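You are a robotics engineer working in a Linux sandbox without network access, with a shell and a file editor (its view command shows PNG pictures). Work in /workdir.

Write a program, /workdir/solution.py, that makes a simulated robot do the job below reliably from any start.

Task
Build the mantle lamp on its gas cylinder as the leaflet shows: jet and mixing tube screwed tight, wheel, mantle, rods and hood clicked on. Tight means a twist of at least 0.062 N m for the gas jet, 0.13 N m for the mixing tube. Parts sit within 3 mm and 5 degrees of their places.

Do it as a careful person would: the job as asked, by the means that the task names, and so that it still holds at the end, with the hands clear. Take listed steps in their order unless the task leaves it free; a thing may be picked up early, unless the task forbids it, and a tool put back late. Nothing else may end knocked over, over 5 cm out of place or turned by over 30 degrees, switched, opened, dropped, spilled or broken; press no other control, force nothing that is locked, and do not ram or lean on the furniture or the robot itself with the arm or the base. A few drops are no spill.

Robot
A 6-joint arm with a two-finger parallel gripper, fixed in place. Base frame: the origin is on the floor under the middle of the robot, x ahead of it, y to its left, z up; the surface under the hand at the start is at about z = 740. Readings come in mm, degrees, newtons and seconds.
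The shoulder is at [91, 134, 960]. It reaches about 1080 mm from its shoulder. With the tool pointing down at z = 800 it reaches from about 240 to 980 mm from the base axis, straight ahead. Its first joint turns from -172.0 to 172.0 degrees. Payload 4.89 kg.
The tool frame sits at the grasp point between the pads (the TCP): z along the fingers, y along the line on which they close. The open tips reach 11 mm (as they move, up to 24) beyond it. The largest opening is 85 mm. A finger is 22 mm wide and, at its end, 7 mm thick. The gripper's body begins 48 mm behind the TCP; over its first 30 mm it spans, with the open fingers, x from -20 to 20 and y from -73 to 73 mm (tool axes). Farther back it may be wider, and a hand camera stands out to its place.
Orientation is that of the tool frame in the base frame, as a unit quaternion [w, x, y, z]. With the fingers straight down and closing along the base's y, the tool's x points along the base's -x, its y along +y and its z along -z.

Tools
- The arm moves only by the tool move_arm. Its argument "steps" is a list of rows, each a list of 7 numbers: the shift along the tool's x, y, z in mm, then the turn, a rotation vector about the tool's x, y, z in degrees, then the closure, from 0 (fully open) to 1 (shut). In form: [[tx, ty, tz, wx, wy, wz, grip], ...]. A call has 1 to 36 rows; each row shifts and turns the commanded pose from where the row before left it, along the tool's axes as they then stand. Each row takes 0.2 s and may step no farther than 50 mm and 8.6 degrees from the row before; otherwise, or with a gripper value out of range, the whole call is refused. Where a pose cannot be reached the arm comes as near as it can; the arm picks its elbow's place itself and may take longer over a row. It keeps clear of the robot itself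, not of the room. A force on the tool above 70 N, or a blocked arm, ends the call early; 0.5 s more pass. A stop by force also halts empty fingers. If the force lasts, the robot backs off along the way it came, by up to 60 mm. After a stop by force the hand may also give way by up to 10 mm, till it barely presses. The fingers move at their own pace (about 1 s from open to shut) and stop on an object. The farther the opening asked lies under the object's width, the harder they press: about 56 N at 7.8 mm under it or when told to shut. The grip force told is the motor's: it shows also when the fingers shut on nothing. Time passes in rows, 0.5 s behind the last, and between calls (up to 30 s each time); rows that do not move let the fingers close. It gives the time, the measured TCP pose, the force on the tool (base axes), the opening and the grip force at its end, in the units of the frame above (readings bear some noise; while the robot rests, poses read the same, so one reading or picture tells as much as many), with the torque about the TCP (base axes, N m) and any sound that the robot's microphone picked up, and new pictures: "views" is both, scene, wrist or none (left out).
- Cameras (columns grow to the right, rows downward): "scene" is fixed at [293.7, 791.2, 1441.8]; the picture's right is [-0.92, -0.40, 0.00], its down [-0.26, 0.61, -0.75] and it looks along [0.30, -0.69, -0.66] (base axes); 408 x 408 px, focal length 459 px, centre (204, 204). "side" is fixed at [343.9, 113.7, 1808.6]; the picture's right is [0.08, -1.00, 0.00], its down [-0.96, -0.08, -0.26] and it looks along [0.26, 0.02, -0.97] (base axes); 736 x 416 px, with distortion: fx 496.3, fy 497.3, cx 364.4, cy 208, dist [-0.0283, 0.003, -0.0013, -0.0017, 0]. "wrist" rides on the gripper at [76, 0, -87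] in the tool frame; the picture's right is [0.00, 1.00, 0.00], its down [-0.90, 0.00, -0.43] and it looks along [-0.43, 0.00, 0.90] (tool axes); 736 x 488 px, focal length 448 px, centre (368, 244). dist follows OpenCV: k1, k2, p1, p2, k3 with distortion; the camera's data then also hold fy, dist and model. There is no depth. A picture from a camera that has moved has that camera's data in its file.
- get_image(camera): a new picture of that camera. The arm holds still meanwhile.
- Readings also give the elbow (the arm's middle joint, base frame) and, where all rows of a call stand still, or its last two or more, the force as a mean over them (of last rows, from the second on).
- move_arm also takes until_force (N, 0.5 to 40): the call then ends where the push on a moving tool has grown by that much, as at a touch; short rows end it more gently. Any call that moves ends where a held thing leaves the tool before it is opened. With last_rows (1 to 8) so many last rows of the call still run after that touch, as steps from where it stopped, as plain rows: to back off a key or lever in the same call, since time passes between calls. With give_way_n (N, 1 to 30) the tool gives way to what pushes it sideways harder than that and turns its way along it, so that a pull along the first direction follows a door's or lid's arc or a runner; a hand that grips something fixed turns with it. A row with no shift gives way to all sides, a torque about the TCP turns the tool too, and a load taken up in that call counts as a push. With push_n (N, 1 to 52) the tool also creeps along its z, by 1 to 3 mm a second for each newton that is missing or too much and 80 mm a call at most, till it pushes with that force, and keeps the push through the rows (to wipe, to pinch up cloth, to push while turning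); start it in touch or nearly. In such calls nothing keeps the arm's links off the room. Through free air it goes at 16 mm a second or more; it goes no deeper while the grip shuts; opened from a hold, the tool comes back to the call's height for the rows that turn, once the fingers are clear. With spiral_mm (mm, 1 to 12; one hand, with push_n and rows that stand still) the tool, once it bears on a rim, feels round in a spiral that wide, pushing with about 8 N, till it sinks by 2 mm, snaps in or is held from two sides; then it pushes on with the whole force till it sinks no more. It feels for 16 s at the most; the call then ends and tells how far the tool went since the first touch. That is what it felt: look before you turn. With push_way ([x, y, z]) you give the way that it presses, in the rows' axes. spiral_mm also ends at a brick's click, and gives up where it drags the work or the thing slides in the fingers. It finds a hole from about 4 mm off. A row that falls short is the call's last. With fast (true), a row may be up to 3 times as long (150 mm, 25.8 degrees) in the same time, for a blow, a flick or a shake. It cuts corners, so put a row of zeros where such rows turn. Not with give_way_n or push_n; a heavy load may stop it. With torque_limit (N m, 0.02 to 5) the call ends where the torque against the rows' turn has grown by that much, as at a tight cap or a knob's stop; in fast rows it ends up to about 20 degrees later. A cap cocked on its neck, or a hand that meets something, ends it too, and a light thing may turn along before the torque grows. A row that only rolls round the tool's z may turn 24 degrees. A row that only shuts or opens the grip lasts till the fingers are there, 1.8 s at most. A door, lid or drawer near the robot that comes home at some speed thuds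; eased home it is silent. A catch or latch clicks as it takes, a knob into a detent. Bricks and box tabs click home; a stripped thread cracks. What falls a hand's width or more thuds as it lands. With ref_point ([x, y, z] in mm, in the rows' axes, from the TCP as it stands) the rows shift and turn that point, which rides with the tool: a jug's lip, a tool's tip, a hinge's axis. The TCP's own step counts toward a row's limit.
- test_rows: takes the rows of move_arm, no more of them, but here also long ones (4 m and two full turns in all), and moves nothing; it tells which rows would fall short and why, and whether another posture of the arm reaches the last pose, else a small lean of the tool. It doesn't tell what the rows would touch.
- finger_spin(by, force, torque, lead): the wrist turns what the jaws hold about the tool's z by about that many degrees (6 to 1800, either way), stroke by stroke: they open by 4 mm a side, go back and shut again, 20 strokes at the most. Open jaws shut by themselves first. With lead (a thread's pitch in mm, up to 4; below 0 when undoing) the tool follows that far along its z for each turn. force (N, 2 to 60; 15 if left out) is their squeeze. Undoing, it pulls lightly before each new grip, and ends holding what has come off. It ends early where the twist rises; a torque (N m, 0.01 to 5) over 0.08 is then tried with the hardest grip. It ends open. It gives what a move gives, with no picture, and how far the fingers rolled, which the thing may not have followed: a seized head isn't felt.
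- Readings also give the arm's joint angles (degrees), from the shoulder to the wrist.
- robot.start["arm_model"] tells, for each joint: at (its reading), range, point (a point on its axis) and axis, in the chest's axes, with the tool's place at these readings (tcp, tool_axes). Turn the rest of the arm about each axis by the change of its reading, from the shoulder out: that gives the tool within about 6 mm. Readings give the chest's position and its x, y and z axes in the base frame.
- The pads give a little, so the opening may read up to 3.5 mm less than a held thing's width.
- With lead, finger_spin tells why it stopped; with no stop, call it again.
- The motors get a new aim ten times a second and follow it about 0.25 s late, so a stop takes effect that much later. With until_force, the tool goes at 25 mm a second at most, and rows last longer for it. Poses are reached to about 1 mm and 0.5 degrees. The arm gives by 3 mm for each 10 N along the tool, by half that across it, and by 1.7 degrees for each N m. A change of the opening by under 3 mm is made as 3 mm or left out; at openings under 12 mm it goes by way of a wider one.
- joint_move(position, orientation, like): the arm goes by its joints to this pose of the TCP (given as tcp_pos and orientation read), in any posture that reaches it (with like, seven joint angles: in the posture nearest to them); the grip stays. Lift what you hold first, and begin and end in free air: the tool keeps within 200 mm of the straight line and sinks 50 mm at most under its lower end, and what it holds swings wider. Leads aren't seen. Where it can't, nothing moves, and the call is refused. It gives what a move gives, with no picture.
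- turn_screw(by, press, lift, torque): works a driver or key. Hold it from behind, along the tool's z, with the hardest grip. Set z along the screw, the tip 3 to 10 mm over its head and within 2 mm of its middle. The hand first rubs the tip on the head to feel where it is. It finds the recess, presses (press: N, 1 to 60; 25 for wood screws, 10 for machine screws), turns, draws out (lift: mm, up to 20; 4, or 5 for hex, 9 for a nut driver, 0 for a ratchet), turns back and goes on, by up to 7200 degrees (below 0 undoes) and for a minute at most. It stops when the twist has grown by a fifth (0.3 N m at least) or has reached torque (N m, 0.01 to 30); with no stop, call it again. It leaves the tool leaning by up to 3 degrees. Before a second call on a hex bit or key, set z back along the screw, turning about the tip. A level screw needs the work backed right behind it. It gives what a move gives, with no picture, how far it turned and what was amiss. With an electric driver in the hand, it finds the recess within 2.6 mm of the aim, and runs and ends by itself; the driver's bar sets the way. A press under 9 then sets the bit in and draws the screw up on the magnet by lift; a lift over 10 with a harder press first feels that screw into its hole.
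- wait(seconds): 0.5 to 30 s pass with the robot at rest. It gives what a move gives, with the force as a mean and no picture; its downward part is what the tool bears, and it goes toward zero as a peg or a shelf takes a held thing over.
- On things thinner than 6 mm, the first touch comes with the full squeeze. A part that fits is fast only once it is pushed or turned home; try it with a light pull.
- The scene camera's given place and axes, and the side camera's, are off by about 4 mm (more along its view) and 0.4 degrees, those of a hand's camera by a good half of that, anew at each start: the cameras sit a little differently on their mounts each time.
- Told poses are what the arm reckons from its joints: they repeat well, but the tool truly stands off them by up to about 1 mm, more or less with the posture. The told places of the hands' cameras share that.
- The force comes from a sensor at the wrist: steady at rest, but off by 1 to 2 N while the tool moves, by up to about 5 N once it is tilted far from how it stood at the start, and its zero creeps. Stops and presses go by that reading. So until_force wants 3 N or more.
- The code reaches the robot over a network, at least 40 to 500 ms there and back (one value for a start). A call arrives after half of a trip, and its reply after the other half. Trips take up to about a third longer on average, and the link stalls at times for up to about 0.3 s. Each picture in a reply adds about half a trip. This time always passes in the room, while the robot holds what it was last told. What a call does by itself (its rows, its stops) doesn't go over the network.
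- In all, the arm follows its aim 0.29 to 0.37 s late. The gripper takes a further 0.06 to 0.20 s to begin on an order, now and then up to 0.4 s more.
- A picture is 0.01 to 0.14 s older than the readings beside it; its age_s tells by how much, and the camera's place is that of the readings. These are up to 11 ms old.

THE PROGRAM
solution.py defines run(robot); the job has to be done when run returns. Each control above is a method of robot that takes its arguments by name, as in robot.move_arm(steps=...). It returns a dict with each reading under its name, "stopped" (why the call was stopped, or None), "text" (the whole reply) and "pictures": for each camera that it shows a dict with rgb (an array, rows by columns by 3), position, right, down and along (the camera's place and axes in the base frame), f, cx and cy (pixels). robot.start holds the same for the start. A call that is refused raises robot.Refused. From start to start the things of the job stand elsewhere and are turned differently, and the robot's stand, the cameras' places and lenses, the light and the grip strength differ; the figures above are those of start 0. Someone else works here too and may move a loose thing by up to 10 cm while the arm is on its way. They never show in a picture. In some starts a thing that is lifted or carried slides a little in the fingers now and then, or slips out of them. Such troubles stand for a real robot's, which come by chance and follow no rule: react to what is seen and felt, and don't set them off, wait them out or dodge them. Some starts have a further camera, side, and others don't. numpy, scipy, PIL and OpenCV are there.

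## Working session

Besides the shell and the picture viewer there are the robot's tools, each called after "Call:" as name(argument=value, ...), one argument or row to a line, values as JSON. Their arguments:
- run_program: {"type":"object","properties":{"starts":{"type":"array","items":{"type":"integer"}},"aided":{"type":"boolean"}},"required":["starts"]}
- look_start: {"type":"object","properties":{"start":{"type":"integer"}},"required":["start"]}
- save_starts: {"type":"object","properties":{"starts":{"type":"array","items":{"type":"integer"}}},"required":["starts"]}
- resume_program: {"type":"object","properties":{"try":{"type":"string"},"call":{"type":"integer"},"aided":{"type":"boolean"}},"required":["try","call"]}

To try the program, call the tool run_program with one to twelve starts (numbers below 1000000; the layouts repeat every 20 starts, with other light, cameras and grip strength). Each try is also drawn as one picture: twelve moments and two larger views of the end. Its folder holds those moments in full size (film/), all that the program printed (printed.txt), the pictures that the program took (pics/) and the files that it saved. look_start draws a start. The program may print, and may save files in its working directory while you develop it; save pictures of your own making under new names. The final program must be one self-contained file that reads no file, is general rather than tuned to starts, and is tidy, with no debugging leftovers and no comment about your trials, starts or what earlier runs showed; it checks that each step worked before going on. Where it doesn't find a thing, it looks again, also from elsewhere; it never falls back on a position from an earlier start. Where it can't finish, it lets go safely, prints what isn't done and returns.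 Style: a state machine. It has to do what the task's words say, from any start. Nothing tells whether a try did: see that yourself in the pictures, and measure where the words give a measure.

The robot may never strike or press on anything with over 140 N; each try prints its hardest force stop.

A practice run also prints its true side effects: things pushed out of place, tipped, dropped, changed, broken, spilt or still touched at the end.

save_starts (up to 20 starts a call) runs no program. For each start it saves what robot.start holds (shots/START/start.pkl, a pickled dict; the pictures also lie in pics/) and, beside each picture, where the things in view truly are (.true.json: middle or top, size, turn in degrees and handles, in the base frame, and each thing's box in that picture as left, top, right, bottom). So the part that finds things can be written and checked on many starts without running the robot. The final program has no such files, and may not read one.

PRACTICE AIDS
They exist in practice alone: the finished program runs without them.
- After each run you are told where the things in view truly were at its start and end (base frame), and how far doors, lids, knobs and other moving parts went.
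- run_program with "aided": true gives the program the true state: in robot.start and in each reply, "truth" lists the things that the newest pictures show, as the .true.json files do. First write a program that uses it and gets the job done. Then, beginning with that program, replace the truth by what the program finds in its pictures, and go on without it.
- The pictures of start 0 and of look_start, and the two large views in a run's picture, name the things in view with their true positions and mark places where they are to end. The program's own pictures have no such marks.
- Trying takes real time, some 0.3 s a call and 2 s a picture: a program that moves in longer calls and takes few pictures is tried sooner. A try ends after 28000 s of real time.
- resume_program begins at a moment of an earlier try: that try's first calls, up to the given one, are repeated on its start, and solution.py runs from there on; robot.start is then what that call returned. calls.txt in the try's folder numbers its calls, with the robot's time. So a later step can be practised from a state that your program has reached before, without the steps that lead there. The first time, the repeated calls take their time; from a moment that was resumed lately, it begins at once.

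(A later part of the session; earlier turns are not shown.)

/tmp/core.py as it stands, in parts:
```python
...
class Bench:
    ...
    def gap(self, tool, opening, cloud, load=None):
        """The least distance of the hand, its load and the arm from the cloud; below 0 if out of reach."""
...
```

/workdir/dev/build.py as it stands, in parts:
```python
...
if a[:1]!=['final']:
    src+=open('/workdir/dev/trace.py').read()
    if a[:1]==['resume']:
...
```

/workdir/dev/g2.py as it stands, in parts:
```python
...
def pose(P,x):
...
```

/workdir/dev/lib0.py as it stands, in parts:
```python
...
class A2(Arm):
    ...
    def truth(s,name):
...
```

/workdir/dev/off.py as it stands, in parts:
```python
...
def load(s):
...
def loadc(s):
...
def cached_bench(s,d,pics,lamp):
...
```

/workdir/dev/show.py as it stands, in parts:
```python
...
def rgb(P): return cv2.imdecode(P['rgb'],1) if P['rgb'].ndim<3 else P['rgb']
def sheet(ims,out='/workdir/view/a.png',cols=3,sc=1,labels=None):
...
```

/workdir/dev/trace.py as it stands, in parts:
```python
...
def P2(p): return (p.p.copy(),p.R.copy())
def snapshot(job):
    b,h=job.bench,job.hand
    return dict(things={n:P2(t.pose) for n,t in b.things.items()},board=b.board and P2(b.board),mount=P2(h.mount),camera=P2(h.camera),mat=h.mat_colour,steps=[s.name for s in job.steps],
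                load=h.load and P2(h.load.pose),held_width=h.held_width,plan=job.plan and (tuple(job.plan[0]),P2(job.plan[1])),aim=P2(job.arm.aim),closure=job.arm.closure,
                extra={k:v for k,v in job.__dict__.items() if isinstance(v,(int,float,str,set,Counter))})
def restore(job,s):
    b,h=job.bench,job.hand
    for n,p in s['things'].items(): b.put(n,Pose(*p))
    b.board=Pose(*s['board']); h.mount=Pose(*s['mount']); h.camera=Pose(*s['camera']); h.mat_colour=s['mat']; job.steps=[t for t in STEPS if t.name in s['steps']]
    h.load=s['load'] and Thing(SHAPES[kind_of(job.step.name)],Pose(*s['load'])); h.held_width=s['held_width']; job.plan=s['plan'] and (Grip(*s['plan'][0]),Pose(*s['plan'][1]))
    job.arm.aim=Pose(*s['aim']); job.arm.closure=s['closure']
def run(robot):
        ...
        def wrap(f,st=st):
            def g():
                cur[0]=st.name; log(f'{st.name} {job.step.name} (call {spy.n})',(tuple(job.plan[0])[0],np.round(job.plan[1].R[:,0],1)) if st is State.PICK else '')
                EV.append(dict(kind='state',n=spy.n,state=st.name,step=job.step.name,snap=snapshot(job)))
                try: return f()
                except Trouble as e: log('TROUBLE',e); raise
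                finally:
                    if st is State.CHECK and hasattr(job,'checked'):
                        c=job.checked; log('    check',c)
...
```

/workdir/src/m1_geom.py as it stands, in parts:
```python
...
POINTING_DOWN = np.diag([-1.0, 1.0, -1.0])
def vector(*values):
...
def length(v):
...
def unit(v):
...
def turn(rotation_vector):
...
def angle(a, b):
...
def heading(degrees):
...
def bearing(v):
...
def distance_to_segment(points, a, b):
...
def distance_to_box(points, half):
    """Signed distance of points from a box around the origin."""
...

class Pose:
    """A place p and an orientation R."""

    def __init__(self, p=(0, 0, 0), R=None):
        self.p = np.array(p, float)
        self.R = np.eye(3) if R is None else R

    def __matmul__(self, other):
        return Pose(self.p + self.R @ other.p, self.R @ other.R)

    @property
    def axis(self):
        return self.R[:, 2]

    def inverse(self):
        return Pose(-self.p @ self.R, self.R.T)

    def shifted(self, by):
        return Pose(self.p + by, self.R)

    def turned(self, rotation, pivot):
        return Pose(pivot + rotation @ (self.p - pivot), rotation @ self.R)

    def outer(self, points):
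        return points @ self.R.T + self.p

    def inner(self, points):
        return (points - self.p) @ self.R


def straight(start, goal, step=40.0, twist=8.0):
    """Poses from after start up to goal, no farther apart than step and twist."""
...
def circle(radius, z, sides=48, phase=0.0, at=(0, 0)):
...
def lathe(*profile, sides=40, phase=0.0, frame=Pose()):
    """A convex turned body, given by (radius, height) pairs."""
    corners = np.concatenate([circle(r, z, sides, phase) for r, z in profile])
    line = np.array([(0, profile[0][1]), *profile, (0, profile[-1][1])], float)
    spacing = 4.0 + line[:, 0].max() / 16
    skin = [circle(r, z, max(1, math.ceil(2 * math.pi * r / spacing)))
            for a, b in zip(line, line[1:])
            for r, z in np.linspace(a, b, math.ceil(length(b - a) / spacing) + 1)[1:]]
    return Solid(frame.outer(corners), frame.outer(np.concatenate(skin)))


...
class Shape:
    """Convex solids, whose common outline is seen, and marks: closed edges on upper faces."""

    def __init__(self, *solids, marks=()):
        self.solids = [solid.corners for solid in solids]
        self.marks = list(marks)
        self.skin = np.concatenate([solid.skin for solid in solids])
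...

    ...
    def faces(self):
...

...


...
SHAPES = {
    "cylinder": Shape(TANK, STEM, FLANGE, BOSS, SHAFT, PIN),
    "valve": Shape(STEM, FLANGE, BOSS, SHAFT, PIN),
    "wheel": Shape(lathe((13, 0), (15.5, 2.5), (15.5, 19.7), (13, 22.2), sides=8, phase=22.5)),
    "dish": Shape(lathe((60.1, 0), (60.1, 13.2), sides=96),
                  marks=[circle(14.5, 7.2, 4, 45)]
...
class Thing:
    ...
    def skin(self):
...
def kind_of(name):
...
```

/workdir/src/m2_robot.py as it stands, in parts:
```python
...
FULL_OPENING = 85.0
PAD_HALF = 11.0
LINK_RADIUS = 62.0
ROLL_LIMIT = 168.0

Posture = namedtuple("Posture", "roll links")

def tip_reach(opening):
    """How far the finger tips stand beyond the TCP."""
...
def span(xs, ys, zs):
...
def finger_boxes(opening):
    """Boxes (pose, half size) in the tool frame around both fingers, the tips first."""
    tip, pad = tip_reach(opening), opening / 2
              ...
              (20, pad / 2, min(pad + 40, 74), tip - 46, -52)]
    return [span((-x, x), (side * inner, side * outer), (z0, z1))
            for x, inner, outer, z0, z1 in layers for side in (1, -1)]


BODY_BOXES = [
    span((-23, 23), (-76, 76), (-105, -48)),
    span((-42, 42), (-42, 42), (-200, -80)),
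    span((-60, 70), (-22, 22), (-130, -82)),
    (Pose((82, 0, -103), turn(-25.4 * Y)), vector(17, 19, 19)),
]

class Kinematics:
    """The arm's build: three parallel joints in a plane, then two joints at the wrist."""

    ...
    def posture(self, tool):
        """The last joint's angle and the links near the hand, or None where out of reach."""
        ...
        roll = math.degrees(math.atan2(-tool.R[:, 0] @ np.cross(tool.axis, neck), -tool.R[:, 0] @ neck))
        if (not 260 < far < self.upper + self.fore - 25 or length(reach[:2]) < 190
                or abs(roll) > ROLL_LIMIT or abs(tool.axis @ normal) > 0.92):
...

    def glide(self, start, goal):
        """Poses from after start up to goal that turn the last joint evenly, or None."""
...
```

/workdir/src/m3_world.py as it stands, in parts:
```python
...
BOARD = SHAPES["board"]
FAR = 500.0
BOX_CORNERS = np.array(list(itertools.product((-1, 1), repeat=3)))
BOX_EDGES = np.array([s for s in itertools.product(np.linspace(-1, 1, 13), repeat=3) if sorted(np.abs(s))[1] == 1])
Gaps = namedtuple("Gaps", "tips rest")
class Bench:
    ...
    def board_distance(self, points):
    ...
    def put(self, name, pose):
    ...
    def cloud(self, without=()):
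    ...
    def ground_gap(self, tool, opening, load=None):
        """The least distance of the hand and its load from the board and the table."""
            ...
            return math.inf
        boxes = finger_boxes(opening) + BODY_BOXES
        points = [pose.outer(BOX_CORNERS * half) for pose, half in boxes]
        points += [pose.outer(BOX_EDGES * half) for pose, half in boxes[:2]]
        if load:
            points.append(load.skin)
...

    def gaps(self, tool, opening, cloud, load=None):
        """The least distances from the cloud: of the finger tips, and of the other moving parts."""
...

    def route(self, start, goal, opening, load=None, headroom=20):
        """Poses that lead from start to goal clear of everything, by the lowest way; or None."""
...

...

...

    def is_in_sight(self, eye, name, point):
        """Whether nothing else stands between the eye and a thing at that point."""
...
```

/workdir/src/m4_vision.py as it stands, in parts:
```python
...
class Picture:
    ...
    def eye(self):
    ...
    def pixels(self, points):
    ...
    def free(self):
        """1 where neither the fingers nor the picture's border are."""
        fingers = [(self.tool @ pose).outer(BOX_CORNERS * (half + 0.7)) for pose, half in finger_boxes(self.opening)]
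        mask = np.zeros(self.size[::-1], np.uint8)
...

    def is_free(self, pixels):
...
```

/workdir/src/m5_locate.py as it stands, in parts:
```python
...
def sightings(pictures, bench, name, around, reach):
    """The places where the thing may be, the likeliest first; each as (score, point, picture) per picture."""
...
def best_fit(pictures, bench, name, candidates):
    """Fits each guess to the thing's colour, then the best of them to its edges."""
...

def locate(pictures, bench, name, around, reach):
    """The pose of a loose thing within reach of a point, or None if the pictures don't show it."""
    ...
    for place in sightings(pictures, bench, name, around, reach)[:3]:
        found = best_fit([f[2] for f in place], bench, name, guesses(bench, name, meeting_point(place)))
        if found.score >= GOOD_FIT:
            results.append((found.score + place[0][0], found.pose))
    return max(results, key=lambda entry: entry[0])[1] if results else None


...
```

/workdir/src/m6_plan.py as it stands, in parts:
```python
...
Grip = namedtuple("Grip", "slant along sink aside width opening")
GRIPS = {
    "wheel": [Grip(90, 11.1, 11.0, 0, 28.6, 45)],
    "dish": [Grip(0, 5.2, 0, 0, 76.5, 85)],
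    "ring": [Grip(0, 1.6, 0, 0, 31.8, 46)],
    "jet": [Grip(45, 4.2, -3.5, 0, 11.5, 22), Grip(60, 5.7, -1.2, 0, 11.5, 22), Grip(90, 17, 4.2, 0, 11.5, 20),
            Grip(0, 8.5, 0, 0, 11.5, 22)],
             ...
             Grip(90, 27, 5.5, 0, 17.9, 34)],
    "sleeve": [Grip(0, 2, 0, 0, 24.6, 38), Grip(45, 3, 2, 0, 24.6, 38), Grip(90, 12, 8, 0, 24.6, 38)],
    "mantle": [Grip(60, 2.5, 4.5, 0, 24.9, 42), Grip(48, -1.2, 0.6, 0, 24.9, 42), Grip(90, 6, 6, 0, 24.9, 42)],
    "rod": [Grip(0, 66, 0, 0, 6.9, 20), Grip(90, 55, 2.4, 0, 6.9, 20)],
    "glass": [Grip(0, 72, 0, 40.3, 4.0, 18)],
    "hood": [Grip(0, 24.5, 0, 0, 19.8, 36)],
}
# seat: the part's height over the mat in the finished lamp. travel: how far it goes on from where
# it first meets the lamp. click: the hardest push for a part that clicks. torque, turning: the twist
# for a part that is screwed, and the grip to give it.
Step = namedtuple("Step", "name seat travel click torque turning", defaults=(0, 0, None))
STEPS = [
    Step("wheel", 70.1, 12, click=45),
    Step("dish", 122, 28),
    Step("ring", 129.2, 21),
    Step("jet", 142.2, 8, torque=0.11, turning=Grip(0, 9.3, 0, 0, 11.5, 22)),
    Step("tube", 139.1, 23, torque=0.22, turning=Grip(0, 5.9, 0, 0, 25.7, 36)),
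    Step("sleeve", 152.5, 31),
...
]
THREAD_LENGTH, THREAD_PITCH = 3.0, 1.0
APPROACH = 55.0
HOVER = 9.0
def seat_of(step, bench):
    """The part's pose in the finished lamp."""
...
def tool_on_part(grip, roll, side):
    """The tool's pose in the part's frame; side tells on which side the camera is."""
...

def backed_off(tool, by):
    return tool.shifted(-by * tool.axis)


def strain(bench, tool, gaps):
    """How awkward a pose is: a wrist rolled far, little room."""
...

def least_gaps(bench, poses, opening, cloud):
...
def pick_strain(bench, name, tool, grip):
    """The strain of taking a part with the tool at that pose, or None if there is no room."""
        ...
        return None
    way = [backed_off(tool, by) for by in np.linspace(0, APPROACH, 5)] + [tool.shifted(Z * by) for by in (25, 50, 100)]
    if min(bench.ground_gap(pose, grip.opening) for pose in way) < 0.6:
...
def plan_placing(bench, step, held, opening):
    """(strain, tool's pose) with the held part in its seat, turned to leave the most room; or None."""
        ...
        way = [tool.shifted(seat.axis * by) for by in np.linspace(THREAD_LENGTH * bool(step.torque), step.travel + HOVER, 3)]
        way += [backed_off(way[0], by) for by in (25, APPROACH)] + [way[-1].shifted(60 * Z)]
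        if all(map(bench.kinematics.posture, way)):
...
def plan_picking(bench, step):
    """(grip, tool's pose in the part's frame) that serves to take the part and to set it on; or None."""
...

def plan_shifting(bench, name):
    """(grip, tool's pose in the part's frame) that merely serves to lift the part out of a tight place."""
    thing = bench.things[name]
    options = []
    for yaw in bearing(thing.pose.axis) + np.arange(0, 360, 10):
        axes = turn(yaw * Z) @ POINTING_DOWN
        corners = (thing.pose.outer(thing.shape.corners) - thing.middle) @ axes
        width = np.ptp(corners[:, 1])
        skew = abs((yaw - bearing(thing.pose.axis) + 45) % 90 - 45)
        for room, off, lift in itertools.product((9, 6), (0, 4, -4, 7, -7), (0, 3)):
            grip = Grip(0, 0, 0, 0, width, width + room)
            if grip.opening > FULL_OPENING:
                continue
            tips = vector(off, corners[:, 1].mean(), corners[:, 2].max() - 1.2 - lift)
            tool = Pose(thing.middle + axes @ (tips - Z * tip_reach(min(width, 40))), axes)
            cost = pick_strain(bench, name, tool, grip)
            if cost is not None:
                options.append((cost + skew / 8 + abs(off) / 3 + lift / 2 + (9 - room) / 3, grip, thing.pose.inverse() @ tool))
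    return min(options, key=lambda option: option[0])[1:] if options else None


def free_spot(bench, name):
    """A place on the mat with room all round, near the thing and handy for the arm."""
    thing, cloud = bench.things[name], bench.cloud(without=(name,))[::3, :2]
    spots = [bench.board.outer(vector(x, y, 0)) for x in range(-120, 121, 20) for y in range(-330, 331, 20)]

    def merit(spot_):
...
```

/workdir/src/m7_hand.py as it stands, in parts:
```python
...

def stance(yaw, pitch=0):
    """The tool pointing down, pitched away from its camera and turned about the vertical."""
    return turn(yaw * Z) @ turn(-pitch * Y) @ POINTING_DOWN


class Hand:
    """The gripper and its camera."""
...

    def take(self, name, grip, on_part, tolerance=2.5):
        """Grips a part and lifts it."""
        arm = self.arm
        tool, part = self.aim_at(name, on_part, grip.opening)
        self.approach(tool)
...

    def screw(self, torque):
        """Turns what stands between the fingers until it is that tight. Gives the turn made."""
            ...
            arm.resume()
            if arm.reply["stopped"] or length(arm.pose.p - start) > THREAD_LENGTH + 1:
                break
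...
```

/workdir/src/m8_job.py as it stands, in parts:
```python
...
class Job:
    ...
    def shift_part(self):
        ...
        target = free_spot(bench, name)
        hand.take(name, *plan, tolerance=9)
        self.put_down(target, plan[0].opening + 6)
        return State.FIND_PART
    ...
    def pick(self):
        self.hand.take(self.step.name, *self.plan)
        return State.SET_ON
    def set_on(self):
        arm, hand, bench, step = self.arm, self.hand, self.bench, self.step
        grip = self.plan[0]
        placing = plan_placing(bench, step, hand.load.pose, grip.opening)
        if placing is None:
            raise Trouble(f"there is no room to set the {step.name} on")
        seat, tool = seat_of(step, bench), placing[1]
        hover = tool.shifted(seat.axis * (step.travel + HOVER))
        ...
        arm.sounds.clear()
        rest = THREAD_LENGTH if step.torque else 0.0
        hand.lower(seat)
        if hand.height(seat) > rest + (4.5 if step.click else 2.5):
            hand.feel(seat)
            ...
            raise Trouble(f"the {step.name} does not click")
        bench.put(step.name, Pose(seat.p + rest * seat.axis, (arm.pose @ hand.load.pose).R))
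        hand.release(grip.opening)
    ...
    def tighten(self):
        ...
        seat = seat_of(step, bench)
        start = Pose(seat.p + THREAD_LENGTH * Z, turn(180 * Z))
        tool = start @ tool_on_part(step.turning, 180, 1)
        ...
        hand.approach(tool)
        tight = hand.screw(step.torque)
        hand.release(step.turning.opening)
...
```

```bash
cd /workdir/dev && cat > p2.py <<'EOF'
from off import *
import sys
def why(s,n):
    d,pics,lamp=loadc(s); b=cached_bench(s,d,pics,lamp)
    for step in STEPS:
        if step.name==n: break
        b.put(step.name,seat_of(step,b))
    ps=[pics[n+str(k)] for k in (0,1) if n+str(k) in pics]
    if ps:
        f=locate(ps,b,n,b.things[n].middle,45)
        if f: b.put(n,f)
        else: print('not located')
    part=b.things[n].pose; print(s,n,'mid',b.things[n].middle,'mat',b.board.p[2].round(1),'axis',part.axis)
    for g in GRIPS[kind_of(n)]:
        for side in (1,-1):
            rolls=[bearing(-part.R[2])] if angle(part.axis,Z)>5 else (0,90,180)
            for r in rolls:
                on=tool_on_part(g,r,side); t=part@on
                way=[backed_off(t,by) for by in np.linspace(0,APPROACH,5)]+[t.shifted(Z*by) for by in (25,50,100)]
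                if t.axis[2]>-0.45: continue
                pl=plan_placing(b,step,on.inverse(),g.opening)
                print('  ',g.slant,side,round(r),'ground',np.round([b.ground_gap(t,w) for w in (g.width,g.opening)],1),np.round(least_gaps(b,way,g.opening,b.cloud(without=(n,))),1),'place',pl and round(pl[0],1))
for a in sys.argv[1:]:
    s,n=a.split(':'); why(int(s),n)
EOF
python3 p2.py 0:wheel 0:ring 0:jet 4:tube 1:hood "1:rod 0" 3:dish 2:tube 2:sleeve; python3 - <<'EOF'
import sys; sys.path.insert(0,'/workdir/dev')
from off import *
d,pics,lamp=loadc(6); b=cached_bench(6,d,pics,lamp)
for n in list(LOOKS)[1:]:
    ps=[pics[n+str(k)] for k in (0,1) if n+str(k) in pics]
    if ps and not locate(ps,b,n,b.things[n].middle,45): print('6 fails',n,[[round(f[0],2) for f in pl] for pl in sightings(ps,b,n,b.things[n].middle,45)], b.things[n].middle, ps[0].truth[n]['centre'])
EOF
```

```text
0 wheel mid [538.28 281.22 764.78] mat 750.8 axis [-1.  0. -0.]
   90 1 0 ground [3.  4.9] [14.4 -0.9] place 2.5
   90 -1 0 ground [3.  4.9] [14.4 -0.9] place 0.0
0 ring mid [558.19 210.23 755.74] mat 750.8 axis [0. 0. 1.]
   0 1 0 ground [1.7 3.5] [ 8.3 -6.2] place None
   0 1 90 ground [1.7 3.5] [16.6 -7.8] place None
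   0 1 180 ground [1.7 3.5] [-inf -inf] place None
   0 -1 0 ground [1.7 3.5] [-inf -inf] place None
   0 -1 90 ground [1.7 3.5] [16.6 -7.8] place None
   0 -1 180 ground [1.7 3.5] [ 8.3 -6.2] place None
0 jet mid [619.23 305.94 756.35] mat 750.8 axis [ 0.99 -0.15 -0.  ]
   45 1 0 ground [1.3 1.5] [ 19.8 -20.4] place 2.8
   45 -1 0 ground [1.3 1.5] [ 19.8 -20.4] place 2.8
   60 1 0 ground [1.3 1.5] [ 27.5 -12.5] place 3.8
   60 -1 0 ground [1.3 1.5] [ 27.5 -12.5] place 3.9
   90 1 0 ground [1.4 1.6] [38.9 -0. ] place 5.9
   90 -1 0 ground [1.4 1.6] [38.9 -0. ] place 5.9
4 tube mid [578.31 144.16 762.21] mat 751.5 axis [ 0.79  0.6  -0.14]
   53 1 0 ground [2.5 3.2] [ -6.2 -40.7] place 1.8
   53 -1 0 ground [2.5 3.2] [ -6.2 -40.7] place 1.8
   75 1 0 ground [2.6 3.6] [ -6.2 -36.4] place 2.5
   75 -1 0 ground [2.6 3.6] [ -6.2 -36.4] place 2.5
   90 1 0 ground [3. 4.] [  1.7 -20.6] place 4.2
   90 -1 0 ground [3. 4.] [  1.7 -20.6] place 4.2
1 hood mid [854.88 -34.59 771.19] mat 751.4 axis [-0. -0.  1.]
   0 1 0 ground [24.3 25.5] [180.8 168.7] place None
   0 1 90 ground [24.3 25.5] [180.3 167.7] place None
   0 1 180 ground [24.3 25.5] [-inf -inf] place None
   0 -1 0 ground [24.3 25.5] [-inf -inf] place None
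   0 -1 90 ground [24.3 25.5] [180.3 167.7] place None
   0 -1 180 ground [24.3 25.5] [180.8 168.7] place None
1 rod 0 mid [714.94 450.23 799.37] mat 751.4 axis [-0.  0.  1.]
   0 1 0 ground [66.  66.1] [12.   7.9] place None
   0 1 90 ground [66.  66.1] [26.3 20.6] place None
   0 1 180 ground [66.  66.1] [12.   7.9] place None
   0 -1 0 ground [66.  66.1] [12.   7.9] place None
   0 -1 90 ground [66.  66.1] [26.3 20.6] place None
   0 -1 180 ground [66.  66.1] [12.   7.9] place None
3 dish mid [705.05 627.91 757.36] mat 750.9 axis [ 0. -0.  1.]
   0 1 0 ground [5.1 8.4] [-inf -inf] place 0.0
   0 1 90 ground [5.1 8.4] [-inf -inf] place 0.0
   0 1 180 ground [5.1 8.4] [-inf -inf] place 0.0
   0 -1 0 ground [5.1 8.4] [-inf -inf] place 0.0
   0 -1 90 ground [5.1 8.4] [-inf -inf] place 0.0
   0 -1 180 ground [5.1 8.4] [-inf -inf] place 0.0
2 tube mid [569.44 200.51 762.84] mat 751.2 axis [-0.57 -0.81 -0.14]
   53 1 0 ground [3.4 4.1] [-inf -inf] place 1.8
   53 -1 0 ground [3.4 4.1] [-inf -inf] place 1.8
   75 1 0 ground [3.5 4.5] [ 26.1 -10.3] place 2.5
   75 -1 0 ground [3.5 4.5] [ 26.1 -15.4] place 2.5
   90 1 0 ground [3.9 4.9] [29.1 -1.8] place None
   90 -1 0 ground [3.9 4.9] [29.1 -0.8] place 4.2
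2 sleeve mid [455.17 230.86 751.41] mat 751.2 axis [-0.56 -0.    0.83]
   0 1 173 ground [1.5 2.5] [-inf -inf] place 1.1
   0 -1 173 ground [1.5 2.5] [-inf -inf] place 1.1
   45 1 173 ground [-1.1 -1.2] [-inf -inf] place 2.1
   45 -1 173 ground [-1.1 -1.2] [73.6 29.9] place 2.1
   90 1 173 ground [-4.6 -4.6] [-inf -inf] place 5.8
   90 -1 173 ground [1.2 0.2] [ 59.6 -61. ] place 5.5
6 fails glass [] [795.47  55.37 799.01] [746.0, 80.0, 799.0]
```

```bash
cd /workdir && python3 - <<'EOF'
p='src/m1_geom.py'; s=open(p).read()
s=s.replace('''"dish": Shape(lathe((60.1, 0), (60.1, 13.2), sides=96),''','''"dish": Shape(lathe((60.1, 0), (60.1, 13.2), (58, 4.3), (39, 4.3), (37.5, 13.1), (36, 4.3), sides=96),''')
s=s.replace('"""A convex turned body, given by (radius, height) pairs."""','"""A turned body, given by (radius, height) pairs."""')
s=s.replace('"""Convex solids, whose common outline is seen, and marks: closed edges on upper faces."""','"""Solids, whose hulls make up the outline, and marks: closed edges on upper faces."""')
open(p,'w').write(s)
p='src/m2_robot.py'; s=open(p).read()
a=s.index("BODY_BOXES = ["); b=s.index("class Kinematics")
s=s[:a]+'''def hand_boxes(opening):
    """The fingers, their linkage, the palm, the camera's bracket and the camera."""
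    wide = 66 + 9 * opening / FULL_OPENING
    return finger_boxes(opening) + [
        span((-21, 21), (-wide, wide), (-105, -48)),
        span((-60, 70), (-22, 22), (-130, -82)),
        (Pose((82, 0, -103), turn(-25.4 * Y)), vector(17, 19, 19))]


def distance_to_housing(points):
    """From points in the tool frame to the round housing behind the palm."""
    return distance_to_box(np.c_[np.hypot(points[:, 0], points[:, 1]), points[:, 2] + 140], vector(42, 60))


'''+s[b:]
s=s.replace("not 260 < far < self.upper + self.fore - 25 or length(reach[:2]) < 190","not 210 < far < self.upper + self.fore - 18 or length(reach[:2]) < 160")
open(p,'w').write(s)
p='src/m3_world.py'; s=open(p).read()
s=s.replace("finger_boxes(opening) + BODY_BOXES","hand_boxes(opening)")
s=s.replace('''for pose, half in boxes]
        for a, b in posture.links:''','''for pose, half in boxes]
        gaps.append(distance_to_housing(near).min(initial=FAR))
        for a, b in posture.links:''')
a=s.index("    def route("); b=s.index("    def is_in_sight")
s=s[:a]+'''    def lifted(self, pose, height):
        """The pose raised to a height, and drawn toward the arm's base as far as its reach needs."""
        raised = pose.shifted(Z * max(0, height - pose.p[2]))
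        inward = -heading(bearing(pose.p))
        return next(filter(self.kinematics.posture, (raised.shifted(by * inward) for by in range(0, 200, 10))), raised)

    def route(self, start, goal, opening, load=None, headroom=20):
        """Poses that lead from start to goal clear of everything, by the lowest way; or None."""
        cloud = self.cloud()
        floor = self.lamp.p[2] if self.things else min(start.p[2], goal.p[2])
        margins = [min(8, min(self.gaps(pose, opening, cloud, load)) - 2) for pose in (start, goal)]

        def is_clear(poses, margin):
            fine = [pose for a, b in zip(poses, poses[1:]) for pose in straight(a, b, 15)]
            return all(min(self.gaps(pose, opening, cloud, load)) >= margin for pose in fine)

        for margin, height in itertools.product((18, 8), floor + np.arange(60, 460, 20)):
            first, last = self.lifted(start, height), self.lifted(goal, height)
            across = self.kinematics.glide(first, last)
            if across is None or min(self.ground_gap(pose, opening, load) for pose in [first] + across) < headroom:
                continue
            if is_clear([first, first] + across, margin) and is_clear([start, first], margins[0]) \\
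                    and is_clear([last, goal], margins[1]):
                rise = straight(start, first) + [first] if first.p[2] > start.p[2] else []
                sink = [last] + straight(last, goal) if last.p[2] > goal.p[2] else []
                return rise + across + sink
        return None

'''+s[b:]
open(p,'w').write(s)
p='src/m6_plan.py'; s=open(p).read()
s=s.replace('"wheel": [Grip(90, 11.1, 11.0, 0, 28.6, 45)],','"wheel": [Grip(75, 10, 9.0, 0, 28.6, 45), Grip(90, 11.1, 11.0, 0, 28.6, 45), Grip(55, 8, 5.5, 0, 28.6, 45)],')
s=s.replace('"dish": [Grip(0, 5.2, 0, 0, 76.5, 85)],','"dish": [Grip(0, 5.2, 0, 0, 76.5, 85), Grip(12, 7.4, 0, 0, 76.5, 85)],')
s=s.replace('"ring": [Grip(0, 1.6, 0, 0, 31.8, 46)],','"ring": [Grip(0, 1.6, 0, 0, 31.8, 46), Grip(20, 5, 0, 0, 31.8, 46)],')
s=s.replace('Grip(0, 2, 0, 0, 24.6, 38), Grip(45, 3, 2, 0, 24.6, 38),','Grip(0, 2, 0, 0, 24.6, 38), Grip(20, 5.2, 0, 0, 24.6, 38), Grip(45, 3, 2, 0, 24.6, 38),\n              ')
s=s.replace('"rod": [Grip(0, 66, 0, 0, 6.9, 20), Grip(90','"rod": [Grip(0, 66, 0, 0, 6.9, 20), Grip(20, 68, 4, 0, 6.9, 20), Grip(90')
s=s.replace('"hood": [Grip(0, 24.5, 0, 0, 19.8, 36)],','"hood": [Grip(0, 24.5, 0, 0, 19.8, 36), Grip(20, 27.8, 0, 0, 19.8, 36)],')
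s=s.replace("for by in (25, 50, 100)]","for by in (20, 40)]").replace(" + [way[-1].shifted(60 * Z)]"," + [way[-1].shifted(15 * Z)]")
a=s.index("def plan_shifting"); b=s.index("def free_spot")
s=s[:a]+'''def plan_shifting(bench, name):
    """(grip, tool's pose in the part's frame) that merely serves to lift the part out of a tight place."""
    thing = bench.things[name]
    corners = thing.pose.outer(thing.shape.corners) - thing.middle
    trials = []
    for skew, lean, room, off, lift in itertools.product(
            range(0, 360, 10), (0, 20, -20, 40, -40), (9, 6), (0, 4, -4, 7, -7), (0, 3)):
        cost = abs((skew + 45) % 90 - 45) / 6 + abs(lean) / 20 + (9 - room) / 3 + abs(off) / 3 + lift / 2
        trials.append((cost, bearing(thing.pose.axis) + skew, lean, room, off, lift))
    best = None
    for cost, yaw, lean, room, off, lift in sorted(trials):
        if best and cost >= best[0]:
            break
        axes = stance(yaw, lean)
        across = corners @ axes[:, 1]
        grip = Grip(0, 0, 0, 0, np.ptp(across), np.ptp(across) + room)
        depth = -corners[:, 2].min() - 1.2 - lift - PAD_HALF * abs(axes[2, 0]) - off * -axes[2, 0]
        tips = vector(off, (across.min() + across.max()) / 2, depth / -axes[2, 2])
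        tool = Pose(thing.middle + axes @ (tips - Z * tip_reach(min(grip.width, 30))), axes)
        more = pick_strain(bench, name, tool, grip) if grip.opening < 60 and 0 < tips[2] < 25 else None
        if more is not None and (best is None or cost + more < best[0]):
            best = cost + more, grip, thing.pose.inverse() @ tool
    return best and best[1:]


'''+s[b:]
s=s.replace('''def backed_off(''','''def stance(yaw, pitch=0):
    """The tool pointing down, pitched away from its camera and turned about the vertical."""
    return turn(yaw * Z) @ turn(-pitch * Y) @ POINTING_DOWN


def backed_off(''')
open(p,'w').write(s)
p='src/m7_hand.py'; s=open(p).read()
a=s.index("def stance("); b=s.index("class Hand:")
s=s[:a]+s[b:]
open(p,'w').write(s)
EOF
cd dev; cat > p1.py <<'EOF'
from off import *
import sys
for s in (map(int,sys.argv[1:]) if sys.argv[1:] else range(20)):
    d,pics,lamp=loadc(s); b=cached_bench(s,d,pics,lamp); msg=''; T=0
    for step in STEPS:
        n=step.name; ps=[pics[n+str(k)] for k in (0,1) if n+str(k) in pics]
        f=ps and locate(ps,b,n,b.things[n].middle,125)
        if f: b.put(n,f)
        t=time.time(); pl=plan_picking(b,step)
        if pl is None:
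            sh=plan_shifting(b,n); msg+=f' {n}:SHIFT({sh and (np.round(sh[0][4:],1),round(angle((b.things[n].pose@sh[1]).axis,-Z)))})'; held=None
        else:
            tool=plan_placing(b,step,pl[1].inverse(),pl[0].opening)
            if n in('jet','tube','mantle') or pl[0]!=GRIPS[kind_of(n)][0]: msg+=f" {n}:{pl[0].slant}{'^' if pl[1].R[2,0]>0.1 else ''}/{bearing(tool[1].axis):.0f}/{tool[0]:.1f}"
        b.put(n,seat_of(step,b)); T=max(T,time.time()-t)
    print(s,lamp.p[:2].round(),msg,round(T,1),flush=True)
print({k:np.round(v,1) for k,v in b.kinematics.__dict__.items()})
EOF
python3 p1.py 0 1 2 3 4 5 6 7 8 9 > t.txt & python3 p1.py 10 11 12 13 14 15 16 17 18 19; wait; cat t.txt
```

```text
10 [690. 170.]  wheel:SHIFT((array([28.6, 37.6]), 20)) jet:SHIFT((array([14., 23.]), 0)) tube:90/30/4.0 mantle:60^/135/2.0 4.4
11 [840. 120.]  wheel:SHIFT((array([28.6, 37.6]), 20)) ring:20/0/1.5 jet:45/0/2.8 tube:SHIFT((array([46.3, 55.3]), 20)) mantle:60/0/2.0 3.6
12 [640. 220.]  wheel:SHIFT((array([28.6, 37.6]), 20)) jet:90/-30/6.1 tube:75^/135/2.5 mantle:60/5/2.0 4.2
13 [640. 270.]  wheel:SHIFT((array([28.6, 37.6]), 20)) jet:SHIFT((array([20., 29.]), 0)) tube:75^/120/2.5 mantle:60/15/2.0 4.7
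14 [740. 119.]  jet:90/-30/5.9 tube:53^/120/1.8 mantle:60/-0/2.0 4.1
15 [790. 271.]  jet:SHIFT((array([20., 29.]), 0)) tube:90/-30/4.6 mantle:90/-30/4.7 4.2
16 [690. 270.]  wheel:SHIFT((array([28.6, 37.6]), 20)) ring:20/-0/1.5 jet:45^/150/2.8 tube:SHIFT((array([25.7, 34.7]), 0)) mantle:60^/135/2.0 3.7
17 [840. 120.]  ring:20/-0/1.5 jet:90/-30/5.9 tube:SHIFT((array([46.3, 55.3]), 0)) mantle:SHIFT((array([44.6, 53.6]), 0)) 3.2
18 [640. 120.]  wheel:SHIFT((array([28.6, 37.6]), 20)) jet:SHIFT((array([19.5, 28.5]), 0)) tube:SHIFT((array([46.3, 55.3]), 0)) sleeve:SHIFT((array([24.6, 33.6]), 0)) mantle:60^/150/2.0 3.9
19 [741. 121.]  wheel:SHIFT((array([28.6, 37.6]), 20)) ring:20/0/1.5 jet:SHIFT((array([10.1, 19.1]), 0)) tube:0/73/0.0 mantle:48/0/1.6 3.8
{'base': array([ 60. ,  -0.1, 960.2]), 'tool': np.float64(242.1), 'offset': np.float64(134.0), 'neck': np.float64(100.0), 'crank': np.float64(127.0), 'upper': np.float64(425.0), 'fore': np.float64(392.0)}
0 [689. 171.]  ring:20/0/1.5 jet:90/-15/6.0 tube:53/0/1.8 sleeve:20/0/1.0 mantle:60/0/2.0 4.5
1 [840. 270.]  ring:20/0/1.5 jet:60^/105/3.9 tube:0/-58/0.0 mantle:60^/105/2.1 rod 0:20/45/1.1 4.3
2 [690. 270.]  jet:90^/120/5.9 tube:SHIFT((array([25.7, 34.7]), 0)) sleeve:20^/-157/1.0 mantle:60/15/2.0 13.6
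3 [740. 270.]  jet:45/-10/2.7 tube:0/-137/0.0 mantle:SHIFT((array([44.4, 53.4]), 0)) 4.4
4 [691. 169.]  jet:SHIFT((array([19.5, 28.5]), 0)) tube:SHIFT((array([25.7, 34.7]), 40)) mantle:90/-30/3.6 4.8
5 [790.  70.]  wheel:SHIFT((array([28.6, 37.6]), 20)) ring:20/0/1.5 jet:SHIFT((array([18.1, 24.1]), 0)) tube:SHIFT((array([34.9, 43.9]), 40)) mantle:60/0/2.0 30.5
6 [790. 220.]  wheel:SHIFT((array([28.6, 37.6]), 20)) dish:12/-0/0.4 jet:45/-8/2.7 tube:53^/105/1.9 mantle:60^/105/2.1 4.0
7 [640. 121.]  jet:90/-15/6.0 tube:53^/165/1.8 mantle:60/0/2.0 4.3
8 [790. 220.]  jet:45^/120/2.9 tube:SHIFT((array([25.7, 34.7]), 40)) mantle:60^/105/2.1 4.1
9 [790. 120.]  jet:SHIFT((array([10.1, 19.1]), 0)) tube:53^/105/1.9 mantle:60^/105/2.1 3.7
{'base': array([ 60. ,  -0.2, 960.1]), 'tool': np.float64(242.1), 'offset': np.float64(134.0), 'neck': np.float64(100.0), 'crank': np.float64(127.0), 'upper': np.float64(425.0), 'fore': np.float64(392.0)}
```

```bash
cd /workdir/dev && cat > v9.py <<'EOF'
from off import *
ims=[];lab=[]
for s in (0,5):
    d,pics,lamp=loadc(s); b=cached_bench(s,d,pics,lamp); w=b.things['wheel']; c=[]
    for k,p in pics.items():
        u=p.pixels(w.middle); dist=length(p.eye.p-w.middle); h=int(26*448/dist)
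        if (u>h).all() and (u<np.array(p.size)-h).all() and p.is_free(u[None])[0] and 'wheel' in p.truth: c.append((unit(p.eye.p-w.middle)[0],k,u.astype(int),h))
    c.sort(key=lambda e:e[0])
    for x,k,u,h in c[:2]+[e for e in c if e[1]=='wheel0']+c[-3:]:
        ims.append(cv2.resize(np.clip(pics[k].rgb[u[1]-h:u[1]+h,u[0]-h:u[0]+h]*1.2,0,255).astype(np.uint8),(200,200),interpolation=cv2.INTER_CUBIC)); lab.append(f'{k} {x:.2f}')
sheet(ims,cols=6,labels=lab)
EOF
python3 v9.py
```

```text
(no output)
```

View /workdir/view/a.png

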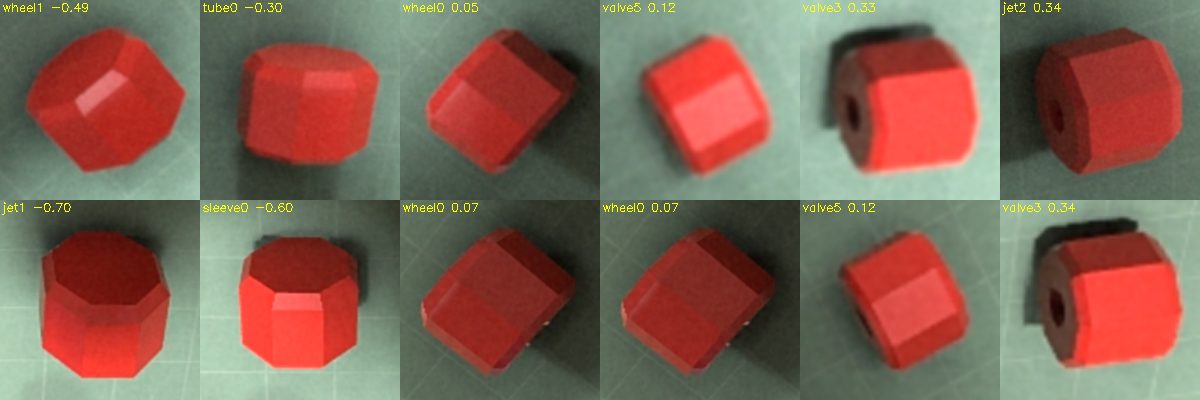

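```bash
cd /workdir && python3 - <<'EOF'
p='src/m5_locate.py'; s=open(p).read()
s=s.replace('''def locate(pictures, bench, name, around, reach):''','''def hole_first(pictures, pose):
    """The wheel's pose, turned end for end if need be so that its hole is at its lower end."""
    height = SHAPES["wheel"].height
    ends = pose, pose @ Pose(height * Z, turn(180 * X))
    _, index, picture = max(((unit(p.eye.p - end.p) @ -end.axis, k, p) for k, end in enumerate(ends) for p in pictures),
                            key=lambda view: view[0])

    def lightness(radius):
        at = picture.pixels(ends[index].outer(circle(radius, 0))).astype(np.float32)
        return np.median(cv2.remap(picture.rgb[..., 0], at[None, :, 0], at[None, :, 1], cv2.INTER_LINEAR))

    return ends[index if lightness(1.5) < 0.85 * lightness(8) else 1 - index]


def locate(pictures, bench, name, around, reach):''')
s=s.replace('''            results.append((found.score + place[0][0], found.pose))''','''            results.append((found.score + place[0][0], hole_first(seen, found.pose) if name == "wheel" else found.pose))''')
s=s.replace('''        found = best_fit([f[2] for f in place], bench, name,''','''        seen = [picture for _, _, picture in place]
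        found = best_fit(seen, bench, name,''')
open(p,'w').write(s)

p='src/m2_robot.py'; s=open(p).read()
s=s.replace('''"""Boxes (pose, half size) in the tool frame around both fingers, the tips first."""''','''"""Boxes (pose, half size) in the tool frame around the finger on the +y side, its tip first."""''')
s=s.replace('''    return [span((-x, x), (side * inner, side * outer), (z0, z1))
            for x, inner, outer, z0, z1 in layers for side in (1, -1)]''','''    return [span((-x, x), (inner, outer), (z0, z1)) for x, inner, outer, z0, z1 in layers]''')
s=s.replace('''def hand_boxes(opening):
    """The fingers, their linkage, the palm, the camera's bracket and the camera."""''','''def hand_boxes(opening):
    """A finger, the linkage, the camera's bracket and the camera. The hand is alike on both sides."""''')
s=s.replace("ROLL_LIMIT = 168.0\n","ROLL_LIMIT = 168.0\nMIRROR = vector(1, -1, 1)\n")
open(p,'w').write(s)
p='src/m4_vision.py'; s=open(p).read()
s=s.replace('''        fingers = [(self.tool @ pose).outer(BOX_CORNERS * (half + 0.7)) for pose, half in finger_boxes(self.opening)]''','''        fingers = [self.tool.outer(side * pose.outer(BOX_CORNERS * (half + 0.7)))
                   for pose, half in finger_boxes(self.opening) for side in (1, MIRROR)]''')
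open(p,'w').write(s)
p='src/m3_world.py'; s=open(p).read()
a=s.index("        boxes = hand_boxes(opening)\n        points ="); b=s.index("    def lifted")
s=s[:a]+'''        boxes = hand_boxes(opening)
        points = np.concatenate([pose.outer((BOX_CORNERS if k else BOX_EDGES) * half) for k, (pose, half) in enumerate(boxes)])
        points = tool.outer(np.concatenate([points, points * MIRROR] + ([load.skin[::3]] if load else [])))
        table = self.board.p[2] - BOARD.height
        return min(self.board_distance(points).min(), points[:, 2].min() - table)

    def gaps(self, tool, opening, cloud, load=None):
        """The least distances from the cloud: of the finger tips, and of the other moving parts."""
        posture = self.kinematics.posture(tool)
        if posture is None:
            return Gaps(-FAR, -FAR)
        near = tool.inner(cloud)
        near = near[((near + 45 * Z) ** 2).sum(axis=1) < 175 ** 2]
        folded = np.where(near[:, 1:2] < 0, near * MIRROR, near)
        gaps = [distance_to_box(pose.inner(folded), half) for pose, half in hand_boxes(opening)]
        gaps.append(distance_to_housing(near))
        if load:
            radius, _, half = load.shape.half
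            gaps.append(distance_to_drum(load.pose.inner(near) - half * Z, radius, half))
        for a, b in posture.links:
            high = cloud[cloud[:, 2] > min(a[2], b[2]) - LINK_RADIUS - 30]
            gaps.append(distance_to_segment(high, a, b) - LINK_RADIUS)
        gaps = [gap.min(initial=FAR) for gap in gaps]
        return Gaps(min(gaps[:2]), min(gaps[2:]))

'''+s[b:]
s=s.replace("gaps.append(distance_to_housing(near))","gaps.append(distance_to_drum(near + 140 * Z, HOUSING_RADIUS, 60))")
open(p,'w').write(s)
p='src/m2_robot.py'; s=open(p).read()
a=s.index("def distance_to_housing"); b=s.index("class Kinematics")
s=s[:a]+s[b:]
s=s.replace("LINK_RADIUS = 62.0\n","HOUSING_RADIUS = 42.0\nLINK_RADIUS = 62.0\n")
open(p,'w').write(s)
p='src/m1_geom.py'; s=open(p).read()
s=s.replace('''class Pose:
''','''def distance_to_drum(points, radius, half_height):
    return distance_to_box(np.c_[np.hypot(points[:, 0], points[:, 1]), points[:, 2]], vector(radius, half_height))


class Pose:
''',1)
open(p,'w').write(s)

p='src/m6_plan.py'; s=open(p).read()
a=s.index("def strain("); b=s.index("def free_spot")
s=s[:a]+'''Choice = namedtuple("Choice", "cost grip tool")


def cheapest(choices, surcharge):
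    """The choice that costs the least with its surcharge, which is costly to reckon; or None."""
    best = Choice(math.inf, None, None)
    for choice in sorted(choices, key=lambda choice: choice.cost):
        if choice.cost >= best.cost - 0.2:
            break
        best = min(best, choice._replace(cost=choice.cost + surcharge(choice)), key=lambda choice: choice.cost)
    return best if best.tool else None


def wrist_cost(bench, tool):
    posture = bench.kinematics.posture(tool)
    return (posture.roll / 150) ** 2 if posture else math.inf


def room_cost(bench, way, opening, cloud, least):
    """What it costs to come near things along a way; infinite under the least gaps."""
    tips = rest = FAR
    for pose in way:
        tips, rest = np.minimum((tips, rest), bench.gaps(pose, opening, cloud))
        if tips < least.tips or rest < least.rest:
            return math.inf
    return max(0, 8 - tips) / 4 + max(0, 18 - rest) / 6


def picking_cost(bench, tool, grip, cloud):
    way = [backed_off(tool, by) for by in np.linspace(0, APPROACH, 5)] + [tool.shifted(Z * by) for by in (20, 40)]
    stages = [(tool, grip.width)] + [(pose, grip.opening) for pose in way[:2]]
    if tool.axis[2] > -0.45 or any(bench.ground_gap(*stage) < 0.6 for stage in stages):
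        return math.inf
    return room_cost(bench, way, grip.opening, cloud, Gaps(2.5, 5))


def plan_placing(bench, step, grip, held):
    """The tool's pose with the held part in its seat, turned so as to leave the most room."""
    seat, cloud = seat_of(step, bench), bench.cloud(without=(step.name,))
    tools = [seat @ Pose(R=turn(roll * Z)) @ held.inverse() for roll in range(0, 360, 90 if step.name == "dish" else 15)]

    def surcharge(choice):
        way = [choice.tool.shifted(seat.axis * by) for by in np.linspace(step.thread, step.travel + HOVER, 3)]
        way += [backed_off(way[0], by) for by in (25, APPROACH)] + [way[-1].shifted(15 * Z)]
        return room_cost(bench, way, grip.opening, cloud, Gaps(0, 3))

    return cheapest([Choice(wrist_cost(bench, tool) + angle(tool.axis, -Z) / 30, grip, tool) for tool in tools], surcharge)


def plan_picking(bench, step):
    """A grip that serves both to take the part and to set it on."""
    kind, part, cloud = kind_of(step.name), bench.things[step.name].pose, bench.cloud(without=(step.name,))
    rolls = np.arange(0, 360, {"dish": 90, "wheel": 45}.get(kind, 15))
    if angle(part.axis, Z) > 5 and kind not in ("dish", "wheel"):
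        rolls = rolls + bearing(-part.R[2])
    choices = []
    for (rank, grip), side in itertools.product(enumerate(GRIPS[kind]), (1, -1)):
        placing = plan_placing(bench, step, grip, tool_on_part(grip, 0, side).inverse())
        for tool in (part @ tool_on_part(grip, roll, side) for roll in rolls if placing):
            aslant = 6 * abs(tool.R[2, 1]) if grip.slant else 0
            choices.append(Choice(rank + placing.cost + wrist_cost(bench, tool) + aslant, grip, tool))
    return cheapest(choices, lambda choice: picking_cost(bench, choice.tool, choice.grip, cloud))


def plan_shifting(bench, name):
    """A grip that merely serves to lift a small part out of a tight place."""
    thing, cloud = bench.things[name], bench.cloud(without=(name,))
    corners = thing.pose.outer(thing.shape.corners) - thing.middle
    choices = []
    for skew, lean in itertools.product(range(0, 360, 10), (0, 20, -20, 40, -40)):
        axes = stance(bearing(thing.pose.axis) + skew, lean)
        across = corners @ axes[:, 1]
        width = np.ptp(across)
        cost = abs((skew + 45) % 90 - 45) / 6 + abs(lean) / 20 + width / 30 + wrist_cost(bench, Pose(thing.middle, axes))
        for room, off, lift in itertools.product((9, 6), (0, 4, -4, 7, -7), (0, 3)):
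            depth = (corners[:, 2].min() + 1.2 + lift + PAD_HALF * abs(axes[2, 0]) - off * axes[2, 0]) / axes[2, 2]
            tips = vector(off, across.min() + width / 2, depth - tip_reach(min(width, 30)))
            if width < 52 and 0 < depth < 25:
                choices.append(Choice(cost + (9 - room) / 3 + abs(off) / 3 + lift / 2, Grip(0, 0, 0, 0, width, width + room),
                                      Pose(thing.middle + axes @ tips, axes)))
    return cheapest(choices, lambda choice: picking_cost(bench, choice.tool, choice.grip, cloud))


'''+s[b:]
s=s.replace('''Step = namedtuple("Step", "name seat travel click torque turning", defaults=(0, 0, None))''','''Step = namedtuple("Step", "name seat travel click thread torque turning", defaults=(0, 0, 0, None))''')
s=s.replace("torque=0.11,","thread=3, torque=0.11,").replace("torque=0.22,","thread=3, torque=0.22,").replace("THREAD_LENGTH, THREAD_PITCH = 3.0, 1.0","THREAD_PITCH = 1.0")
s=s.replace('''torque, turning: the twist
# for a part that is screwed, and the grip to give it.''','''thread, torque, turning:
# for a part that is screwed, how far it goes in, the twist it gets and the grip to give it with.''')
open(p,'w').write(s)
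p='src/m7_hand.py'; s=open(p).read()
s=s.replace('''    def take(self, name, grip, on_part, tolerance=2.5):
        """Grips a part and lifts it."""
        arm = self.arm
''','''    def take(self, name, choice, tolerance=2.5):
        """Grips a part and lifts it."""
        arm, grip = self.arm, choice.grip
        on_part = self.bench.things[name].pose.inverse() @ choice.tool
''')
s=s.replace("def screw(self, torque):","def screw(self, torque, thread):").replace("> THREAD_LENGTH + 1","> thread + 1")
open(p,'w').write(s)
p='src/m8_job.py'; s=open(p).read()
s=s.replace("hand.take(name, *plan, tolerance=9)","hand.take(name, plan, tolerance=9)").replace("plan[0].opening + 6","plan.grip.opening + 6").replace("self.hand.take(self.step.name, *self.plan)","self.hand.take(self.step.name, self.plan)")
s=s.replace("grip = self.plan[0]","grip = self.plan.grip").replace("plan_placing(bench, step, hand.load.pose, grip.opening)","plan_placing(bench, step, grip, hand.load.pose)").replace("placing[1]","placing.tool")
s=s.replace("        rest = THREAD_LENGTH if step.torque else 0.0\n","").replace("> rest +","> step.thread +").replace("seat.p + rest * seat.axis","seat.p + step.thread * seat.axis").replace("THREAD_LENGTH * Z","step.thread * Z").replace("hand.screw(step.torque)","hand.screw(step.torque, step.thread)")
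s=s.replace('''        start = Pose(seat.p + step.thread * Z, turn(180 * Z))
        tool = start @ tool_on_part(step.turning, 180, 1)
''','''        tool = seat.shifted(step.thread * Z) @ tool_on_part(step.turning, 0, 1)
''')
open(p,'w').write(s)
p='dev/trace.py'; s=open(p).read()
s=s.replace("plan=job.plan and (tuple(job.plan[0]),P2(job.plan[1]))","plan=job.plan and (tuple(job.plan.grip),P2(job.plan.tool))").replace("(Grip(*s['plan'][0]),Pose(*s['plan'][1]))","Choice(0,Grip(*s['plan'][0]),Pose(*s['plan'][1]))").replace("(tuple(job.plan[0])[0],np.round(job.plan[1].R[:,0],1))","(job.plan.grip.slant,np.round(job.plan.tool.R[:,0],1),round(job.plan.cost,1))")
open(p,'w').write(s)
EOF
cd dev; cat > p1.py <<'EOF'
from off import *
import sys
for s in (map(int,sys.argv[1:]) if sys.argv[1:] else range(20)):
    d,pics,lamp=loadc(s); b=cached_bench(s,d,pics,lamp); msg=''; T=0
    for step in STEPS:
        n=step.name; ps=[pics[n+str(k)] for k in (0,1) if n+str(k) in pics]
        f=ps and locate(ps,b,n,b.things[n].middle,125)
        if f: b.put(n,f)
        t=time.time(); pl=plan_picking(b,step)
        if pl is None:
            sh=plan_shifting(b,n); msg+=f' {n}:SHIFT({sh and (round(sh.grip.width),round(angle(sh.tool.axis,-Z)),round(float(sh.cost),1))})'; held=None
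        else:
            on=b.things[n].pose.inverse()@pl.tool
            tool=plan_placing(b,step,pl.grip,on.inverse())
            if n in('jet','tube','mantle') or pl.grip!=GRIPS[kind_of(n)][0]: msg+=f" {n}:{pl.grip.slant}{'^' if on.R[2,0]>0.1 else ''}/{pl.cost:.1f}"
        b.put(n,seat_of(step,b)); T=max(T,time.time()-t)
    print(s,msg,round(T,1),flush=True)
EOF
export OPENBLAS_NUM_THREADS=1; python3 p1.py 0 1 2 3 4 5 6 7 8 9 > t.txt & python3 p1.py 10 11 12 13 14 15 16 17 18 19; wait; cat t.txt
```

```text
10  jet:SHIFT((14, 0, 7.8)) tube:90/8.6 mantle:60^/2.0 1.3
11  ring:20/2.6 jet:45/3.1 tube:SHIFT((46, 20, 2.6)) mantle:60/2.1 1.0
12  jet:90/8.9 tube:75^/5.1 mantle:60/3.4 1.1
13  jet:SHIFT((20, 0, 6.0)) tube:75^/4.6 mantle:60/2.2 1.6
14  jet:60/6.7 tube:53^/2.8 mantle:60/2.0 1.1
15  jet:SHIFT((20, 0, 6.4)) tube:90/8.6 mantle:90/6.8 0.9
16  ring:20/3.7 jet:45^/2.8 tube:SHIFT((26, 0, 1.0)) mantle:60^/2.2 1.2
17  ring:20/3.8 jet:90/9.5 tube:SHIFT((46, 0, 2.1)) mantle:SHIFT((45, 0, 1.6)) 1.1
18  jet:SHIFT((10, 0, 2.1)) tube:SHIFT((46, 0, 2.5)) sleeve:SHIFT((25, 0, 3.2)) mantle:60^/2.1 1.3
19  ring:20/2.7 jet:SHIFT((10, 0, 2.7)) tube:0/0.0 mantle:48/4.5 1.2
0  ring:20/2.6 jet:90/9.6 tube:53/3.0 mantle:60/2.0 1.3
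1  ring:20/4.1 jet:60^/5.2 tube:0/0.6 mantle:60^/2.3 rod 0:20/1.8 1.2
2  jet:90^/8.0 tube:SHIFT((26, 0, 4.3)) sleeve:20^/1.7 mantle:60/2.0 1.1
3  jet:45/2.8 tube:0/0.6 mantle:90^/7.4 1.1
4  jet:SHIFT((20, 0, 4.3)) tube:SHIFT((26, 40, 4.4)) mantle:90/5.8 1.3
5  ring:20/2.5 jet:SHIFT((16, 0, 9.6)) tube:SHIFT((35, 40, 7.0)) mantle:60/2.1 2.6
6  dish:12/1.6 jet:45/3.8 tube:53^/3.1 mantle:60^/2.3 1.1
7  jet:90/8.1 tube:53^/2.8 mantle:60/2.0 1.3
8  jet:45^/4.4 tube:SHIFT((26, 40, 2.9)) mantle:60^/2.4 1.0
9  jet:SHIFT((10, 0, 4.3)) tube:53^/3.6 mantle:60^/2.2 1.1
```

```bash
cd /workdir && dev/build.py
```

```text
1610 lines
```

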